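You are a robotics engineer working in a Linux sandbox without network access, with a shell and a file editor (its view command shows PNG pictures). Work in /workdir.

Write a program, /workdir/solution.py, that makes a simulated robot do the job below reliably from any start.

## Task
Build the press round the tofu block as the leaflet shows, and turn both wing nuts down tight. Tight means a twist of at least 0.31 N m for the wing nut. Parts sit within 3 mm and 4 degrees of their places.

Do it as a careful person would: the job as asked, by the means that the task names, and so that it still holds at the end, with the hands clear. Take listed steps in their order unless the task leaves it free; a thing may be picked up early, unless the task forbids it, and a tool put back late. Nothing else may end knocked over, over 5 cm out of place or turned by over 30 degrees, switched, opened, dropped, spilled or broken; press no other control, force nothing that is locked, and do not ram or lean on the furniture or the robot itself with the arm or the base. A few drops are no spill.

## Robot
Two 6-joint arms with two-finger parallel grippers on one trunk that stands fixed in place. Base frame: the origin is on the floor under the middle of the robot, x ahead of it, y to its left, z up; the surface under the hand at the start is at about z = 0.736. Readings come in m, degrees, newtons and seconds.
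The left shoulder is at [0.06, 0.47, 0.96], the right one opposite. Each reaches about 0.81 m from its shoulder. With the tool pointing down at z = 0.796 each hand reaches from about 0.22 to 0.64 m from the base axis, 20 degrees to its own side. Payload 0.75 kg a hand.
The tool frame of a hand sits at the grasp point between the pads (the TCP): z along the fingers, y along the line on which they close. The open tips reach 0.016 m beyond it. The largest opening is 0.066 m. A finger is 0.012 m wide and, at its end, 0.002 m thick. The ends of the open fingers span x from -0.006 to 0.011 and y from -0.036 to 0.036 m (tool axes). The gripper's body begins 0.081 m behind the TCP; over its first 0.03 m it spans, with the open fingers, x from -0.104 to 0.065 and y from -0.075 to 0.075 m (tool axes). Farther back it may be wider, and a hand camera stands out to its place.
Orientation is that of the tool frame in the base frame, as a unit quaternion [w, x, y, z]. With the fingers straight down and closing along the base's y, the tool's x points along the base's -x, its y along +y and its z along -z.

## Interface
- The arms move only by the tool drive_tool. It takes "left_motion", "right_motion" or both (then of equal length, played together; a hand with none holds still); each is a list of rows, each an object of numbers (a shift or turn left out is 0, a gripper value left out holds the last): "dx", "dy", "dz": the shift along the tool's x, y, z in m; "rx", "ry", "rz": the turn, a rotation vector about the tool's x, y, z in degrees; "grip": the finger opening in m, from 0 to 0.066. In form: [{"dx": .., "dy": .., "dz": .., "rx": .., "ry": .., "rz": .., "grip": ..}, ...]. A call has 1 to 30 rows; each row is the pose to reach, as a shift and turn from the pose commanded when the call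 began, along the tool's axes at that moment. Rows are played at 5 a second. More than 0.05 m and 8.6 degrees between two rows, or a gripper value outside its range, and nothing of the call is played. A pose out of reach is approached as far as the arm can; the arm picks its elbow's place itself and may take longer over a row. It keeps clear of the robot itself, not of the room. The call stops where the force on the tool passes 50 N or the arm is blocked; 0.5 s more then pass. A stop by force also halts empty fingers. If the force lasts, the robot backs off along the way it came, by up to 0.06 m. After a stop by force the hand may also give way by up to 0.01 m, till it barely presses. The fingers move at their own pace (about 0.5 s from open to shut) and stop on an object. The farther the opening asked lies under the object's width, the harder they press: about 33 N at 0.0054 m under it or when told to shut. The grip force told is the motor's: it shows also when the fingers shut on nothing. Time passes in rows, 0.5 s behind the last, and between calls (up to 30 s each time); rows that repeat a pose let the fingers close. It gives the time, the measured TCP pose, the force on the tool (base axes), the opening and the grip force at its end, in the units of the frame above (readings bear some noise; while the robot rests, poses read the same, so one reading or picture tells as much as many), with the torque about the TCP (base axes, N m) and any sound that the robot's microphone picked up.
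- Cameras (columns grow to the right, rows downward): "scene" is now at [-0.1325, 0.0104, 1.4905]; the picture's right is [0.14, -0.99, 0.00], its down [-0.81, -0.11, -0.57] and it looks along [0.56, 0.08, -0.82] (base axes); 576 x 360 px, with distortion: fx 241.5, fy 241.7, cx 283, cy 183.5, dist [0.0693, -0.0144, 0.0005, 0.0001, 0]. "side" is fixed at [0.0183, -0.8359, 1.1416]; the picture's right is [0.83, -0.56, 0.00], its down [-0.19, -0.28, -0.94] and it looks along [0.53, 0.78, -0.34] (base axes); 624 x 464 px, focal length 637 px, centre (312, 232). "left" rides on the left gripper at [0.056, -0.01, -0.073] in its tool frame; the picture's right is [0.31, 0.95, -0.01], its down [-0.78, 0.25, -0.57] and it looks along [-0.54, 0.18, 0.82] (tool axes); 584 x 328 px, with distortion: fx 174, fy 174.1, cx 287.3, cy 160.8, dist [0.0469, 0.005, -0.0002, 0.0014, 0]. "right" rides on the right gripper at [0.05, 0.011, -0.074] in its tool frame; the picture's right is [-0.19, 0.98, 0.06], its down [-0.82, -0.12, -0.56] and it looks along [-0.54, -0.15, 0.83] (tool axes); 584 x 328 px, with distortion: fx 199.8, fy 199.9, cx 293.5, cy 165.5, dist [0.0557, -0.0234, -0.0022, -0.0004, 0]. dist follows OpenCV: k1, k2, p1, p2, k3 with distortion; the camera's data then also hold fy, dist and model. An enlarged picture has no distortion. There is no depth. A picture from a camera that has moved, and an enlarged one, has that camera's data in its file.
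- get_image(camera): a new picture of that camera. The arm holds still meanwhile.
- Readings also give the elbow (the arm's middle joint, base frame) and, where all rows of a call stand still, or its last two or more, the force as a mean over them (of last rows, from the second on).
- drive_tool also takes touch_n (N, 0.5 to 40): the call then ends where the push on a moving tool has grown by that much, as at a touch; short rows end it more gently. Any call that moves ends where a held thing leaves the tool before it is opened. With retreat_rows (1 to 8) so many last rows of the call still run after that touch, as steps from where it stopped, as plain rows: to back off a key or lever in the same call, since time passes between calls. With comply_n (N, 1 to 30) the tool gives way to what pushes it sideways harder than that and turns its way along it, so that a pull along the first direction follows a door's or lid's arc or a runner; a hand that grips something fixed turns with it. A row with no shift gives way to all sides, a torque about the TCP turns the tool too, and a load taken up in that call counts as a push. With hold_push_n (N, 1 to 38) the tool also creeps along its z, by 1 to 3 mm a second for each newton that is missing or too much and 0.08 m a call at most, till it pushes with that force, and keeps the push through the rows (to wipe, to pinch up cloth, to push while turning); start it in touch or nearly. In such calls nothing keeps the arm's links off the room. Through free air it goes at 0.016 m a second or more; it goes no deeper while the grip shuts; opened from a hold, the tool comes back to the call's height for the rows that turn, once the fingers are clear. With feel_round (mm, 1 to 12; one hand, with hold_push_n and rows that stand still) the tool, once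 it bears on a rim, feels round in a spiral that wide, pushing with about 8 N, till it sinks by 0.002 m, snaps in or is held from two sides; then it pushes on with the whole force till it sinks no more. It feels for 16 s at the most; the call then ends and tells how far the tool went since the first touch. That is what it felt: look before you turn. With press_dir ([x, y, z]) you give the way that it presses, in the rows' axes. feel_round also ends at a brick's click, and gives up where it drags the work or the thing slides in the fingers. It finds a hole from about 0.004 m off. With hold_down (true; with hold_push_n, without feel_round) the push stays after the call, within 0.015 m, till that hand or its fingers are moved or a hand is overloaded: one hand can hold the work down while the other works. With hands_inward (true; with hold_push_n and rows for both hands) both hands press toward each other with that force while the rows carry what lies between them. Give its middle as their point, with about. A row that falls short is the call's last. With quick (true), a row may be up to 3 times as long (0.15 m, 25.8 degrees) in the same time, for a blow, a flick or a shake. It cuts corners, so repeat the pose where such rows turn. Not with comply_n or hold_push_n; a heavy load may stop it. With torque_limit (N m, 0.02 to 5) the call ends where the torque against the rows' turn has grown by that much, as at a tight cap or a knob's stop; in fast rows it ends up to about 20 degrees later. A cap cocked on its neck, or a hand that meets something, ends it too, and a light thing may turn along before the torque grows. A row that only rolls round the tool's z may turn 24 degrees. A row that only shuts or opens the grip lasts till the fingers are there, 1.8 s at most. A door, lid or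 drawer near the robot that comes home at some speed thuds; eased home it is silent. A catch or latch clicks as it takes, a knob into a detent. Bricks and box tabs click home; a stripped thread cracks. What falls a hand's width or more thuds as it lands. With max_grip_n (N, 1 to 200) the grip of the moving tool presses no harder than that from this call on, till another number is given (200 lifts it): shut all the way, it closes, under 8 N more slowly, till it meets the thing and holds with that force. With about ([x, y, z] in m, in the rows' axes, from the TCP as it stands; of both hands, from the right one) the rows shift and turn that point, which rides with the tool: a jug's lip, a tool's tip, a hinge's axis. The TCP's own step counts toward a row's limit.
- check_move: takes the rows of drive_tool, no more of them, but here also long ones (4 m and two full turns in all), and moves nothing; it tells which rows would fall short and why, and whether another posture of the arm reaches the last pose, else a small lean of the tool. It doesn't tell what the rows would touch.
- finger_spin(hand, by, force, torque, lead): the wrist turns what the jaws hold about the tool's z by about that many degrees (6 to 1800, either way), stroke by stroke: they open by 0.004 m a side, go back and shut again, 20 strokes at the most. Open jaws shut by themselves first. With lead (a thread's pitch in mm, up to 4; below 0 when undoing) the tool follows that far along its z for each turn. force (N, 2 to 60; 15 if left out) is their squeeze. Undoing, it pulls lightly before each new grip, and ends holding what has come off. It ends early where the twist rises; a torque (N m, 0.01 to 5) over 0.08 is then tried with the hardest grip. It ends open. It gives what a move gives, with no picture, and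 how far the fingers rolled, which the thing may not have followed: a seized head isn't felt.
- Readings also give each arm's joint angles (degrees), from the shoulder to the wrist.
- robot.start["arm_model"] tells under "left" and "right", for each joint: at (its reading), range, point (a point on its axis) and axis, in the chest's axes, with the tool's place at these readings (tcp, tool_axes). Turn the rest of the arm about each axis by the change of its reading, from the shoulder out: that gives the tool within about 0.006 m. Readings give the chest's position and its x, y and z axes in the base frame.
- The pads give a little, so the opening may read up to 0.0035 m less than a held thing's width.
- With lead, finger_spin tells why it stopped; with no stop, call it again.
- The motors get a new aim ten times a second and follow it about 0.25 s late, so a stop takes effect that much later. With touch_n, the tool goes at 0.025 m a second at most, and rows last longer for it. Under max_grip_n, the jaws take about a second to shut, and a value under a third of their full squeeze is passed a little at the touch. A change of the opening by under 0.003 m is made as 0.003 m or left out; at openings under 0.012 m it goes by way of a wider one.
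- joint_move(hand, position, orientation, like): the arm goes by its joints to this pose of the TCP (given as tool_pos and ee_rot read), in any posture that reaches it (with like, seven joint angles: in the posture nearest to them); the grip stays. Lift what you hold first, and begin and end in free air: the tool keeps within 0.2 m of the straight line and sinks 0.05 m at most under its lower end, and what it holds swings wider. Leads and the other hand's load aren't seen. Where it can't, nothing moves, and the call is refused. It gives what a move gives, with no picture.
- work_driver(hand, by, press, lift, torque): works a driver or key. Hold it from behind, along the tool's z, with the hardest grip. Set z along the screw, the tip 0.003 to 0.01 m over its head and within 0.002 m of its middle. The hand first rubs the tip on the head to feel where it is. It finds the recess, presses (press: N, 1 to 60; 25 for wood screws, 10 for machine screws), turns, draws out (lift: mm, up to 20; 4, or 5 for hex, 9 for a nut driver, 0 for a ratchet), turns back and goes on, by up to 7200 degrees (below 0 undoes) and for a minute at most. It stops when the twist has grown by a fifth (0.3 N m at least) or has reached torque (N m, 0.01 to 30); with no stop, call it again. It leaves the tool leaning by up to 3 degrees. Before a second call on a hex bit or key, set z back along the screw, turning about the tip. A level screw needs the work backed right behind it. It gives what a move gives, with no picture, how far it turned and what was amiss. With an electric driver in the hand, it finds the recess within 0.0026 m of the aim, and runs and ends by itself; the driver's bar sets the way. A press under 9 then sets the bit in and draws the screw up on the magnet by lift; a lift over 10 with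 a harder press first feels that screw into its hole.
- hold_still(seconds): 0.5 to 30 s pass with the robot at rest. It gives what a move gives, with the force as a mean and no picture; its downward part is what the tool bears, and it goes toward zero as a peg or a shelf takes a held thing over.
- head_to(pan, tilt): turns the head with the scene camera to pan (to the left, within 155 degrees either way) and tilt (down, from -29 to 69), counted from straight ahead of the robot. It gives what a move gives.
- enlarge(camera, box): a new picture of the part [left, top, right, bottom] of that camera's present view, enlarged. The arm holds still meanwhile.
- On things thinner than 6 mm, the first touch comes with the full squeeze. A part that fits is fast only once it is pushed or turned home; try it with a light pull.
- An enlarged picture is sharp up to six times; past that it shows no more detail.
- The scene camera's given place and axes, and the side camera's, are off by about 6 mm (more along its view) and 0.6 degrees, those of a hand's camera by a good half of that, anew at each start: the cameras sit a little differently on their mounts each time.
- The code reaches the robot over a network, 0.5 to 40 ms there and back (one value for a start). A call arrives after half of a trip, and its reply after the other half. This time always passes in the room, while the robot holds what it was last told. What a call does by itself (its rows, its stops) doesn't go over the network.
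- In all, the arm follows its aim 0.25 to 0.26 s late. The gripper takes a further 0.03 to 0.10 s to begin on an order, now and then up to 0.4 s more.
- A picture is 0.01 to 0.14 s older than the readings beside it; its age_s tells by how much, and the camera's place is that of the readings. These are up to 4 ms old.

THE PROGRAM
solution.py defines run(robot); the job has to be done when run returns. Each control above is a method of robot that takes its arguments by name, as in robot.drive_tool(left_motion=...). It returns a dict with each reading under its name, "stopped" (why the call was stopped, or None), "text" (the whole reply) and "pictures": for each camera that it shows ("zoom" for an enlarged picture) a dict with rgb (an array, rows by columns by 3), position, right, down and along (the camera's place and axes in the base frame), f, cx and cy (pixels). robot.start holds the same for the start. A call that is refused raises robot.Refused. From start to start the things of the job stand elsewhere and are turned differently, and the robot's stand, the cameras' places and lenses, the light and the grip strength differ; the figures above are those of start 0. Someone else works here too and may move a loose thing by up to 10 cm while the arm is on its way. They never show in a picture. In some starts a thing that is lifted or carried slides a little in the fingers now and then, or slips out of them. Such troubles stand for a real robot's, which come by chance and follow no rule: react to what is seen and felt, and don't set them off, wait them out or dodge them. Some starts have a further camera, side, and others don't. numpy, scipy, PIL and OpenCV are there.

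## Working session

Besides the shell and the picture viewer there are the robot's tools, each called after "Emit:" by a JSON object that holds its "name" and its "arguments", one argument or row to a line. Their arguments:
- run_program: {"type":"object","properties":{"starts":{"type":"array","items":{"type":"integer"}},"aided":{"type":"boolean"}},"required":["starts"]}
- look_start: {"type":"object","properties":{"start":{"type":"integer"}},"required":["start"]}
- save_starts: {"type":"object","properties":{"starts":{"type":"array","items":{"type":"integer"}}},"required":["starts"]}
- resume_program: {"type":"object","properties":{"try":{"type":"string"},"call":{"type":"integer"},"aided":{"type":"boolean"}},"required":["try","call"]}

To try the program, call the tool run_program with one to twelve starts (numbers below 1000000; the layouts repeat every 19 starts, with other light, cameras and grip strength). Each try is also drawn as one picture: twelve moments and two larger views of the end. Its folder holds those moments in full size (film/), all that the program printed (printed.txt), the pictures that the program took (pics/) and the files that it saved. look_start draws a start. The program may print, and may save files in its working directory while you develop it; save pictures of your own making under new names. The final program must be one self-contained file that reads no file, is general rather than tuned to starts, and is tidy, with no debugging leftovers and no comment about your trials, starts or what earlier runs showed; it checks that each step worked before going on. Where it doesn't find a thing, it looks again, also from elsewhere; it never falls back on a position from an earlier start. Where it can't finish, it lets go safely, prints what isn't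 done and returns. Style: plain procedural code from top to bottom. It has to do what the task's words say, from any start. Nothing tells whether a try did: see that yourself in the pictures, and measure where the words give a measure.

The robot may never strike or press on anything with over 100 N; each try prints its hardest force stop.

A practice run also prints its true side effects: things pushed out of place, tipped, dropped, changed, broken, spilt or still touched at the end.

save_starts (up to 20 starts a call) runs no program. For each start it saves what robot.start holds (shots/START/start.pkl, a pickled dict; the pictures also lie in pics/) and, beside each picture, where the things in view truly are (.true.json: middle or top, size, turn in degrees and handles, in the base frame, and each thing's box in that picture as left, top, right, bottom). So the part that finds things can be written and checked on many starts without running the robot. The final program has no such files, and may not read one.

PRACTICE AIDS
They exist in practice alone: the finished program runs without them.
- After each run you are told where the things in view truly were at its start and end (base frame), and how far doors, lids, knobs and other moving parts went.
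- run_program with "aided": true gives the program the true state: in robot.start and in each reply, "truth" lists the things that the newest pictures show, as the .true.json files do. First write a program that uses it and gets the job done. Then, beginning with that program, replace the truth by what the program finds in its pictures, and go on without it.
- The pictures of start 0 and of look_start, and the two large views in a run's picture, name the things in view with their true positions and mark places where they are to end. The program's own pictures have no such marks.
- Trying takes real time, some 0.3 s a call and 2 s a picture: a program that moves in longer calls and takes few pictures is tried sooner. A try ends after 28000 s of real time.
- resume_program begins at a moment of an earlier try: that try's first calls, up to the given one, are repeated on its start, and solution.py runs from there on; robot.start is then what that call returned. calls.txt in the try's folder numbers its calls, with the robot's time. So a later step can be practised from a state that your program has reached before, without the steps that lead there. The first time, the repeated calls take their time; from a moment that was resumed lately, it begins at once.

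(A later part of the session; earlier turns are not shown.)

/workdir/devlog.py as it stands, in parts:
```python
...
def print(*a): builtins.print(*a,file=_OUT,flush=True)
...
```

```bash
cd /workdir; cat src/l_nuts.py src/n_run.py; cat build.py devlog.py s.py d1.py
```

```text
# ---------------------------------------------------------------- the wing nuts
# Both nuts are run down together by their wing tips, for under a slanting bar the tofu and the plate creep aside.
# That grip slips before a nut is tight, so in the end the fingers' edges push the wings round.

TIGHT, WRIST_FRICTION = 0.31, 0.1
WANTED_TWIST = 1.5 * TIGHT + WRIST_FRICTION
PITCH, NEARLY_DOWN = 1.25 * MM, 0.9 * MM


def built_nuts(cell):
    return [part for part in cell["built"] if part["kind"] == "nut"]


def nut_height(cell, nut):
    return (nut["pose"] - place_pose(cell, nut["place"]))[2, 3]


def heading_of(joints):
    return joints[5] - joints[0]


def wing_grip(nut):
    return nut["pose"] @ level_pose(Z * (TIP + 5) * MM, 90 * DEG) @ turn(Y * np.pi)


def wing_heading(nut, near=-12 * DEG):
    """The heading, near the given one, at which the hand closes on the wing tips."""
    return near + wrap(heading_of(joints_for(nut["arm"], wing_grip(nut))) - near, np.pi)


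def round_nut(nut, heading):
    return wing_grip(nut) @ turn(Z * (heading - heading_of(joints_for(nut["arm"], wing_grip(nut)))))


def note_turn(nut, angle):
    nut["pose"] = nut["pose"] @ level_pose(-Z * PITCH * angle / (2 * np.pi), -angle)


def roll_hands(cell, nuts, heading, pace=16 * DEG, **options):
    """Rolls the nuts' hands to that heading; a nut that is held turns along. Tells whether they got there."""
    arms = [nut["arm"] for nut in nuts]
    before = [arm["joints"][5] for arm in arms]
    turns = [(heading - heading_of(arm["command"])) * np.eye(6)[5] for arm in arms]
    shares = np.linspace(0, 1, int(np.abs(turns).max() / pace) + 2)[1:, None]
    try:
        play(cell, [(arm, arm["command"] + shares * whole) for arm, whole in zip(arms, turns)], **options)
        arrived = True
    except Failed:
        arrived = False
    for nut, arm, first in zip(nuts, arms, before):
        note_turn(nut, (arm["joints"][5] - first) * (arm["grip"] == 0))
    return arrived


def start_nut(cell, arm, aim):
    """Sets the nut on the tip of its rod and turns it nearly once round. Tells whether it then resists a light pull."""
    nut, middle = arm["held"], [arm["hold"][:3, 3]]
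    nut.update(place=aim["place"], arm=arm, seated=False, resisted=0)
    headings = heading_of(arm["command"]) + np.linspace(0, HIGHEST[5] - arm["command"][5], 5)
    for heading in [*headings[1:], None]:
        seat = level_pose(place_pose(cell, nut["place"])[:3, 3], yaw_of(hand_pose(arm) @ arm["hold"]))
        goal = seat @ inverse(arm["hold"])
        if heading is not None:
            print('   start', sink(cell, arm, goal, middle, 5 * MM) / MM)
            steer(cell, arm, goal, middle, 0)
            roll_hands(cell, [nut], heading, 8 * DEG)
    height = height_over(arm, goal, middle)
    step_to(cell, arm, shift(Z * (height + 6 * MM)) @ goal, middle, False)
    see_load(cell, arm, 2)
    print('   PULL %.1f %.1f seen %.1f' % (height / MM, height_over(arm, goal, middle) / MM, nut_height(cell, nut) / MM), cell['robot'].last[arm['side'] + '_contact_force'])
    if nut_height(cell, nut) > 10.3 * cell["size"]:
        step_to(cell, arm, shift(Z * 0.02) @ goal, middle)
        roll_hands(cell, [nut], headings[0])
        return False
    step_to(cell, arm, shift(Z * (height + MM)) @ goal, middle, False)
    set_grip(cell, arm, OPEN)
    arm["held"] = None
    look_at_nut(cell, nut)
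    rise(cell, arm)
    return True


def look_at_nut(cell, nut, trust=1.0):
    """Sees how the nut is turned, and corrects its height by that share of what shows."""
    axis, height = place_pose(cell, nut["place"])[:2, 3], nut["pose"][2, 3]
    for yaw in yaw_of(nut["pose"]) + np.r_[0, 45, -45, 90] * DEG:
        nut["pose"] = level_pose(np.r_[axis, height], yaw)
        if look(cell, nut["arm"], nut, [0.3 * MM, 0.3 * MM, 1.5 * MM, 0, 0, 6 * DEG]) and nut["match"] > 0.72:
            print('   NUT h %.2f' % (nut_height(cell, nut) / MM), nut['arm']['side'], 'base', cell["base"]["pose"][:2, 3] / MM, '%.1f' % (yaw_of(cell["base"]["pose"]) / DEG))
            nut["pose"] = shift(Z * (1 - trust) * (height - nut["pose"][2, 3])) @ nut["pose"]
            return
    raise Failed("a nut is not seen on its rod")


def centre_on(cell, nut):
    arm = nut["arm"]
    goal, tips = round_nut(nut, heading_of(arm["joints"])), [Z * 0.01]
    if abs(height_over(arm, goal, tips)) > MM or abs(level_misses(arm, goal, tips)).max() > 2 * MM:
        line_up(cell, arm, goal, tips, 0.7 * MM, False)
    else:
        centre(cell, arm, goal, tips, 0.7 * MM, 0.5)


def reach_nut(cell, nut):
    arm = nut["arm"]
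    arm["grip"] = OPEN
    travel(cell, arm, joints_for(arm, shift(Z * HOVER) @ round_nut(nut, 0)))
    look_at_nut(cell, nut)
    line_up(cell, arm, shift(Z * 4 * MM) @ round_nut(nut, 0), [FINGERTIP], 2 * MM)
    centre_on(cell, nut)


def hold_press(cell, nut):
    """Holds the press still by the hub of this nut, with the hand's bracket turned away from the other hand."""
    away = -45 * DEG * np.sign(nut["arm"]["shoulder"][1])
    roll_hands(cell, [nut], np.clip(wing_heading(nut, away + 90 * DEG) - 90 * DEG, away - 60 * DEG, away + 60 * DEG))
    centre_on(cell, nut)
    set_grip(cell, nut["arm"], 13.5 * cell["size"])


def open_hands(cell):
    for arm in cell["arms"]:
        arm["grip"] = OPEN
    play(cell, [(arm, [arm["command"]] * 3) for arm in cell["arms"]])


def turn_nuts(cell, nuts):
    """Turns the free nuts by up to half a turn, slowly where they may seat. One that is lower waits for the other."""
    free = [nut for nut in nuts if not nut["seated"]]
    highest = max(nut_height(cell, nut) for nut in free)
    turning = sorted((nut for nut in free if nut_height(cell, nut) > highest - 0.3 * PITCH), key=wing_heading)
    print('  STROKE t%.0f' % cell['robot'].last['time'], *['%.2f%s' % (nut_height(cell, n) / MM, '*' * among(n, turning)) for n in nuts])
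    for nut in nuts:
        if not among(nut, turning):
            hold_press(cell, nut)
    roll_hands(cell, turning, wing_heading(turning[0]))
    for nut in turning:
        centre_on(cell, nut)
    pace, limit = (5 * DEG, 0.16) if highest < NEARLY_DOWN + 0.15 * PITCH else (16 * DEG, 0.3)
    for nut, heading in zip(turning, [wing_heading(nut) for nut in turning[1:]] + [90 * DEG]):
        set_grip(cell, nut["arm"], 0)
        if abs(nut["arm"]["opening"] - WING_SPAN * cell["size"]) > 5 * MM:
            raise Failed("the fingers missed a nut's wings")
        if not roll_hands(cell, turning, max(heading, heading_of(nut["arm"]["command"])), pace, torque_limit=limit):
            for stopped in turning:
                stopped["seated"] = True
            break
    open_hands(cell)


def push_wings(cell, nut, last):
    """Rolls on in small steps, beyond that heading only while the nut resists. Tells whether the twist was reached."""
    arm = nut["arm"]
    log = []
    for _ in range(90):
        resists = -arm["twist"] > 1.5 * WRIST_FRICTION
        if -arm["twist"] > WANTED_TWIST or heading_of(arm["command"]) > last and not resists:
            break
        roll_hands(cell, [nut], heading_of(arm["command"]) + (0.5 if resists else 1) * DEG)
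        log.append('%.1f:%.2f' % ((heading_of(arm["joints"]) - last) / DEG + 12, -arm["twist"]))
    print('   WIND', arm['side'], 't%.0f' % cell['robot'].last['time'], *log)
    return -arm["twist"] > WANTED_TWIST


def push_tight(cell, nut, other):
    """Pushes the wings of a seated nut round, and counts how often in a row it has resisted the wanted twist."""
    arm, base = nut["arm"], cell["base"]
    before = inverse(base["pose"]) @ nut["pose"]
    hold_press(cell, other)
    touch = wing_heading(nut, 20 * DEG - arm["joints"][0]) - 40 * DEG
    roll_hands(cell, [nut], touch - 7 * DEG)
    centre_on(cell, nut)
    set_grip(cell, arm, 24 * cell["size"])
    nut["seated"] = push_wings(cell, nut, touch + 12 * DEG)
    note_turn(nut, heading_of(arm["joints"]) - touch)
    roll_hands(cell, [nut], heading_of(arm["command"]) - 5 * DEG)
    open_hands(cell)
    roll_hands(cell, [nut], 0)
    look(cell, arm, base, [3 * MM, 3 * MM, 0, 0, 0, 2 * DEG])
    look_at_nut(cell, nut, 0.4)
    if abs(wrap(yaw_of(inverse(base["pose"] @ before) @ nut["pose"]), np.pi)) > 7 * DEG:
        nut["resisted"], other["resisted"] = 0, min(other["resisted"], 1)
    nut["resisted"] += nut["seated"]
    print('   PUSHED', arm['side'], '%.0f' % (yaw_of(inverse(base["pose"] @ before) @ nut["pose"]) / -DEG), nut['resisted'])


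def tighten_nuts(cell, nuts):
    """Runs the nuts down and tightens them in turn, till each has resisted twice without moving on."""
    inspect(cell)
    for nut in nuts:
        reach_nut(cell, nut)
    for _ in range(40):
        nut, other = sorted(nuts, key=lambda nut: (nut["resisted"], not nut["seated"]))
        if nut["resisted"] > 1:
            for nut in nuts:
                rise(cell, nut["arm"])
            return
        if nut["seated"]:
            push_tight(cell, nut, other)
        else:
            turn_nuts(cell, nuts)
        for nut in nuts:
            look_at_nut(cell, nut, 0.4)
    raise Failed("the nuts don't get tight")


# ---------------------------------------------------------------- the whole job

def dish_offset(cell):
    """How far the dish was slid and turned, as a share of what is allowed."""
    dish = parts_of(cell, "dish")[0]
    offset = offset_from(dish["pose"], dish.get("home", dish["pose"]))
    return max(length(offset[:2]) / 0.05, abs(offset[5]) / (30 * DEG))


def return_dish(cell):
    cell["dish moves"] += 1
    review(cell)
    dish = parts_of(cell, "dish")[0]
    home = turned_like(dish["home"], dish["pose"])
    x, y, yaw = combinations(*[(-1, -0.5, 0, 0.5, 1)] * 3)
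    spots = np.array([twist(offset, home[:3, 3]) @ home for offset in np.c_[x, y, 0 * x, np.outer(yaw, Z) * 12] * 0.02])
    costs = np.where(gaps(dish["shape"], spots, obstacles(cell, dish)) > 4 * MM, x ** 2 + y ** 2 + yaw ** 2, np.inf)
    plan = staging_plan(cell, [dish], spots @ inverse(dish["pose"]), costs)
    if not np.isfinite(plan["cost"]):
        raise Failed("the dish can't be put back")
    print('DISH', plan['cost'], gd(plan['grip']), difference(plan['spot'], home) / U6)
    stage(cell, plan)


def next_step(cell):
    """The first thing that is not done yet, as a function with its arguments; None when all is done."""
    nuts = built_nuts(cell)
    if not cell["pulled"]:
        return [pull_base]
    for kind in STEPS:
        if free_places(cell, kind):
            return [build_in, kind]
    if dish_offset(cell) > 0.72 and cell["dish moves"] < 3:
        return [return_dish]
    return [tighten_nuts, nuts] if any(nut["resisted"] < 2 for nut in nuts) else None


def free_hand(cell, arm):
    """Stands the load somewhere safe if there still is one, and opens the fingers."""
    part = arm["held"]
    if part and not among(part, cell["built"]) and part["kind"] != "dish":
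        set_grip(cell, arm, 0, grip_force(part))
        if arm["opening"] < 2 * MM:
            arm["held"] = None
        else:
            move_straight(cell, arm, shift(Z * 0.02) @ hand_pose(arm), 5 * MM)
            see_load(cell, arm, 3)
            put_away(cell, arm, part["pose"])
    if any(length(centre_of(nut) - hand_pose(arm)[:3, 3]) < 0.025 for nut in built_nuts(cell)):
        set_grip(cell, arm, OPEN)
        rise(cell, arm)
    elif arm["held"] or arm["grip"] == 0:
        let_go(cell, arm)


def recover(cell):
    """Frees the hands and looks at everything anew. The part that was last handled is searched for afresh."""
    for arm in cell["arms"]:
        free_hand(cell, arm)
    for part, pose in cell.pop("last grips", ()):
        cell["failed grips"].append((part["kind"], pose))
        if part["kind"] != "dish" and not among(part, cell["built"]):
            forget_part(cell, part)
    review(cell)
    inspect(cell)


def work(cell):
    """Does step after step. Where one fails, it frees the hands, looks at everything anew and goes on from there."""
    failures = 0
    for _ in range(70):
        try:
            if failures:
                recover(cell)
            step = next_step(cell)
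            if step is None:
                return
            step[0](cell, *step[1:])
            failures = 0
            save(cell)
        except (Failed, cell["robot"].Refused) as trouble:
            print(f"Trouble: {trouble}.")
            failures += 1
            if failures > 5:
                return


# build.py [script.py|-] [run_dir call]  -> dev solution.py
import sys,glob,pickle,zlib,base64,json
from dev import loadpic
s=''.join(open(f).read() for f in sorted(glob.glob('/workdir/src/*.py')))+open('/workdir/devlog.py').read()
if len(sys.argv)>2:
    run=sys.argv[2]; cell=pickle.load(open('%s/cell%03d.pkl'%(run,int(sys.argv[3])),'rb')); st=run.split('start')[1].split('_')[0].strip('/')
    first=sorted(glob.glob(f'/workdir/runs/*_start{st}/pics/000_left.png'))[0]
    pics={c:loadpic(first.replace('left',c)) for c in('left','right','scene')}
    for p in pics.values(): p['rgb']=p['rgb'].shape
    s+='CALL=%d\n'%int(sys.argv[3])
    s+='STATE=%r\n'%base64.b64encode(zlib.compress(pickle.dumps((cell,pics))))
if sys.argv[1]!='-': s+=open(sys.argv[1]).read()
open('/workdir/solution.py','w').write(s); compile(s,'s','exec')
import pickle, time
np.set_printoptions(suppress=True, linewidth=200, precision=1)
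U6=np.r_[[MM]*3,[DEG]*3]
class Log:
    def __init__(s, robot):
        s.robot=robot; s.start=robot.start; s.Refused=robot.Refused; s.n=globals().get('CALL',0); s.last=None
        s.f=open('log.pkl','wb'); s.rec('start',{},robot.start)
    def rec(s,name,kw,r):
        r=dict(r); r['n']=s.n; r['pictures']={k:{a:b for a,b in v.items() if a!='rgb'} for k,v in r.get('pictures',{}).items()}
        pickle.dump((name,kw,r),s.f); s.f.flush()
    def __getattr__(s,name):
        if name.startswith('__'): raise AttributeError(name)
        def f(**kw):
            s.n+=1
            r=getattr(s.robot,name)(**kw); s.rec(name,kw,r)
            if 'time' in r: s.last=r
            if r.get('stopped'): print('  [%d] STOP'%s.n,name,r['stopped'])
            snd=[k+': '+str(v) for k,v in r.items() if 'sound' in k.lower() or 'heard' in k.lower() or 'out of reach' in k]
            if snd: print('  [%d]'%s.n,snd)
            return r
        return f
import zlib, base64, builtins
_OUT=open('out.txt','w')
def print(*a): builtins.print(*a,file=_OUT,flush=True)
def say(*a): print(*a); builtins.print(*a)
_fit_hand=fit_hand; ROB=[None]; _make_view=make_view
def make_view(picture,grey,pose,*a):
    v=_make_view(picture,grey,pose,*a); v['rgb']=undistorted(picture,pose)[0].clip(0,255).astype(np.uint8); return v
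def _overlay(view,bodies,others):
    im=cv2.resize(view['rgb'],None,fx=2,fy=2,interpolation=cv2.INTER_CUBIC)
    s=visible_samples(view,list(bodies),list(others)+view.get('hiding',[]),5)
    for p,c in zip(s['pixel'],s['crease']):
        q=((p+0.5)*2-0.5).round().astype(int)
        im[max(q[1],0):q[1]+2,max(q[0],0):q[0]+2]=(0,255,255) if c else (255,0,255)
    return im
def fit_hand(arm,own,other,bodies,freedoms,others=()):
    P=true_pose(arm,own[0]['joints']); r=_fit_hand(arm,own,other,bodies,freedoms,others)
    if freedoms:
        n=ROB[0].n; t=freedoms[-1]['members'][0]
        for i,v in enumerate(own+other): cv2.imwrite('look%03d_%d.jpg'%(n,i),_overlay(v,bodies,others)[...,::-1])
        print('  [%d] look'%n,t['kind'],'m %.2f/%d'%(t['match'],t['seen']),'views',*['%.2f'%v['match'] for v in own+other],'hand',(difference(P,r[0])/U6).round(1),'moved',(freedoms[-1]['basis']@freedoms[-1]['amount']/U6).round(1))
    return r
KIND={'tofu block':'tofu','narrow side board':'narrow side','wide end board':'wide end','wide side board':'wide side','narrow end board':'narrow end','pressing plate':'plate','cross bar':'bar','press collar':'collar','wing nut':'nut'}
def truth(cell,out=None):
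    if 'truth' not in cell['robot'].start: return
    T=cell['robot'].get_image(camera='scene')['truth']; b=[t for t in T if t['name']=='press base']
    if not b: return
    B=inverse(level_pose(np.r_[b[0]['centre'][:2],b[0]['foot_top_z'][0]],b[0]['yaw']*DEG)); r=[]
    for t in T:
        k=KIND.get(t['name']); p=carry_points(B,np.r_[t['centre'][:2],t['foot_top_z'][0]])
        if k and abs(p[0])<.135 and abs(p[1])<.075:
            d,pl=min((((p-np.array(pl[:3])*cell['size'])/MM,pl) for pl in STEPS[k][0]),key=lambda d:length(d[0])); a=wrap(t['yaw']-b[0]['yaw']-pl[3],180)*(k not in('nut','collar'))
            r.append(''.join(w[0] for w in k.split())+(' %.1f'%length(d) if length(d)<2.3 and abs(a)<3 else ' !(%.1f %.1f %.1f %.0f)'%(*d,a)))
    (out or print)('   TRUE yaw',b[0]['yaw'],*r)
def save(cell):
    truth(cell)
    c={k:v for k,v in cell.items() if k not in('robot','shapes','press view')}; sh=[p.pop('shape') for p in cell['parts']]
    c['sizes']=[s['size'] for s in sh]
    open('cell%03d.pkl'%cell['robot'].n,'wb').write(pickle.dumps(c)); print('  checkpoint',cell['robot'].n)
    for p,s in zip(cell['parts'],sh): p['shape']=s
def reshape(cell):
    cell['shapes']=part_shapes(cell['size'])
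    for p,s in zip(cell['parts'],cell['sizes']): p['shape']=finished(dish_shape(),s) if p['kind']=='dish' else cell['shapes'][p['kind']]
def begin(robot):
    robot=ROB[0]=Log(robot)
    if 'STATE' in globals():
        cell,pics=pickle.loads(zlib.decompress(base64.b64decode(STATE))); cell['robot']=robot; reshape(cell)
        robot.start=dict(robot.start,pictures={k:dict(v,rgb=np.zeros(v['rgb'],np.uint8)) for k,v in pics.items()})
        return cell
    cell=survey(robot); save(cell); return cell
_tg=tumbled_guesses
def tumbled_guesses(views,shape,middle,known):
    open('near%03d.pkl'%ROB[0].n,'wb').write(zlib.compress(pickle.dumps(([{k:(x.astype(np.float16) if k in('tones','paints') else x) for k,x in v.items()} for v in views],shape,middle,known)),1)); _tg.views=views
    return _tg(views,shape,middle,known)
_fn=find_near
def find_near(cell,kind,spot):
    r=_fn(cell,kind,spot); print('  [%d] NEAR'%ROB[0].n,kind,spot/MM,r)
    if r:
        for i,v in enumerate(_tg.views): cv2.imwrite('near%03d_%d.jpg'%(ROB[0].n,i),_overlay(v,cell['parts'][-1:],cell['parts'][:-1])[...,::-1])
    return r
def gd(g):
    P=g['pose']; z=P[:3,2]; return 'at %s tilt %.0f lean %.0f w%.0f o%.0f'%((carry_points(P,[.0027,0,.016])/MM).round(),np.arctan2(z[0],-z[2])/DEG,np.arcsin(z[1])/DEG,g['width']/MM,g['opening']/MM)
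T0=time.time(); _next_step=next_step
def next_step(cell):
    if time.time()-T0>3600: raise RuntimeError("dev time")
    return _next_step(cell)
def run(robot):
    import traceback
    cell=None
    try: cell=begin(robot); work(cell); inspect(cell); save(cell); truth(cell,say)
    except Exception as e: print(traceback.format_exc()); say('EXC',repr(e)[:200])
    say('built',cell and len(cell['built']),'next',cell and _next_step(cell) and _next_step(cell)[0].__name__,'real %.0f'%(time.time()-T0),'troubles',open('out.txt').read().count('Trouble'))
T0=time.time()
def eul(P): return (Rotation.from_matrix(P[:3,:3]).as_euler('ZYX')/DEG).round()
def tell(cell,kind):
    for t in cell['robot'].get_image(camera='scene')['truth']:
        if KIND.get(t['name'])==kind: print('   T',kind,np.array(t['centre'])/MM,np.array(t['size'])/MM,t['yaw'])
def stand_all(cell):
    bad=0
    for i in range(9):
        F=[p for p in loose_parts(cell) if fallen(p)]
        if not F: return 'ok%d/%d'%(i,bad) if not missing_kinds(cell) else 'MISSING'
        try:
            plan=plan_transfer(cell,F[0],[])
            if not np.isfinite(plan['cost']): return 'NOPLAN'
            print('PLAN', plan['part']['kind'], eul(F[0]['pose']), '%.1f' % plan['cost'], plan['arm']['side'], gd(plan['grip']) if 'grip' in plan else 'DRAG', (plan['slide'], difference(plan['part']['pose'], plan['spot']) / U6) if 'spot' in plan else '')
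            if 'drag' in plan: drag(cell,plan)
            else: stage(cell,{'spot':F[0]['pose'],'slide':False,**plan})
        except Failed as e:
            print('Trouble',e); bad+=1; recover(cell)
        tell(cell,F[0]['kind'])
    return 'STUCK'
def run(robot):
    import traceback
    rng=np.random.default_rng(int(abs(robot.start['left_tool_pos'][0])*1e4)); res=[]
    try:
        cell=begin(robot); pull_base(cell); save(cell)
        for kind in rng.permutation(['narrow side','wide side','wide end','narrow end','nut','nut','collar']):
            if time.time()-T0>1500: break
            plan=cheapest(dict(best_grip(cell,p,'balanced'),part=p) for p in parts_of(cell,kind))
            if plan['cost']>3: continue
            arm=plan['arm']; print('DROP',kind)
            try:
                pick_up(cell,arm,plan['part'],plan['grip']); P=hand_pose(arm)
                g=[shift(Z*rng.uniform(0,.06))@P@turn(X*s*35*DEG) for s in rng.permutation([-1,1])]
                move_straight(cell,arm,min(g,key=lambda g:reach_costs(arm,g)),8*MM); set_grip(cell,arm,OPEN); arm['held']=None
            except Failed as e: print('Trouble in drop',e)
            recover(cell); tell(cell,kind); save(cell)
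            res.append(kind+' '+stand_all(cell)); print('RESULT',res[-1])
            if 'ok' not in res[-1]: break
    except Exception as e: print(traceback.format_exc()); say('EXC',repr(e)[:200])
    say(*res,'real %.0f'%(time.time()-T0))
```

```bash
cd /workdir; grep -l "collar.*LOST" runs/02[89]_start*/out.txt; grep -h "LOST" runs/028_start*/out.txt | cut -c1-200 | head; for f in runs/029_start*/out.txt; do echo $f $(grep -c "collar[^a-z]*LOST" $f); done; python - <<'E'
import json,glob
import numpy as np
R=[]
for f in sorted(glob.glob('shots/*/pics/*scene*.true.json')):
    T=json.load(open(f)); T=T if isinstance(T,list) else T.get('things',T)
    for t in T: R.append((t['name'],*t['centre'][:2]))
for n in sorted({r[0] for r in R}):
    a=np.array([r[1:] for r in R if r[0]==n]); print(n,len(a),a.min(0).round(2),a.max(0).round(2))
E
cat ed.py o.sh
```

```text
runs/029_start58/out.txt
  review tofu 0.99 [ 0.2 -2.6 -0.3] plate 0.21 [0. 0. 0.] LOST dish 0.90 [-0.6 -2.  -0.1]
  review bar 0.74 [0. 0. 0.] LOST wide end 0.70 [0. 0. 0.] LOST dish 0.78 [ 0.1  0.  -0. ]
  review wide side 0.51 [0. 0. 0.] LOST bar 0.44 [0. 0. 0.] LOST
  review narrow side 0.00 [0. 0. 0.] LOST dish 0.74 [0. 0. 0.]
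  review bar 0.73 [0. 0. 0.] LOST dish 0.98 [-2.5  1.3 -0.2]
  review nut 0.00 [0. 0. 0.] LOST
  review nut 0.00 [0. 0. 0.] LOST
runs/029_start57/out.txt 0
runs/029_start58/out.txt 2
runs/029_start59/out.txt 0
runs/029_start60/out.txt 0
runs/029_start61/out.txt 0
runs/029_start62/out.txt 0
cross bar 9 [0.67 0.14] [0.72 0.33]
narrow end board 18 [ 0.37 -0.44] [ 0.62 -0.27]
narrow side board 18 [0.38 0.13] [0.53 0.29]
press base 9 [ 0.46 -0.07] [0.55 0.03]
press collar 18 [0.45 0.28] [0.73 0.49]
pressing plate 9 [ 0.62 -0.3 ] [ 0.74 -0.2 ]
tofu block 9 [ 0.61 -0.11] [0.67 0.04]
wide end board 18 [ 0.38 -0.31] [ 0.57 -0.18]
wide side board 18 [0.55 0.15] [0.64 0.29]
wing nut 18 [ 0.47 -0.48] [ 0.76 -0.28]
def sub(f,a,b,n=1):
    import glob
    f=glob.glob('/workdir/src/'+f+'*')[0] if len(f)==1 else f
    s=open(f).read(); assert a in s,(f,a); assert n==0 or s.count(a)==1,(f,a,s.count(a)); open(f,'w').write(s.replace(a,b))
def func(f,name,new):
    import glob,re
    f=glob.glob('/workdir/src/'+f+'*')[0] if len(f)==1 else f
    s=open(f).read(); m=re.search(r'^def %s\(.*?\n(?=\n\n|\n?\Z)'%name,s,re.S|re.M); assert m,(f,name)
    open(f,'w').write(s[:m.start()]+new.strip('\n')+'\n'+s[m.end():] if new else s[:m.start()]+s[m.end()+2:])
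# o.sh run_start [from-pattern-call] : condensed out.txt
sed -e 's/views [0-9. ]*hand \[[^]]*\]//' -e 's/  */ /g' -e 's/\[ /[/g' -e 's/\. / /g' -e 's/np.True_/slide/;s/np.False_/carry/;s/array//' runs/$1/out.txt | cut -c1-${W:-170}
```

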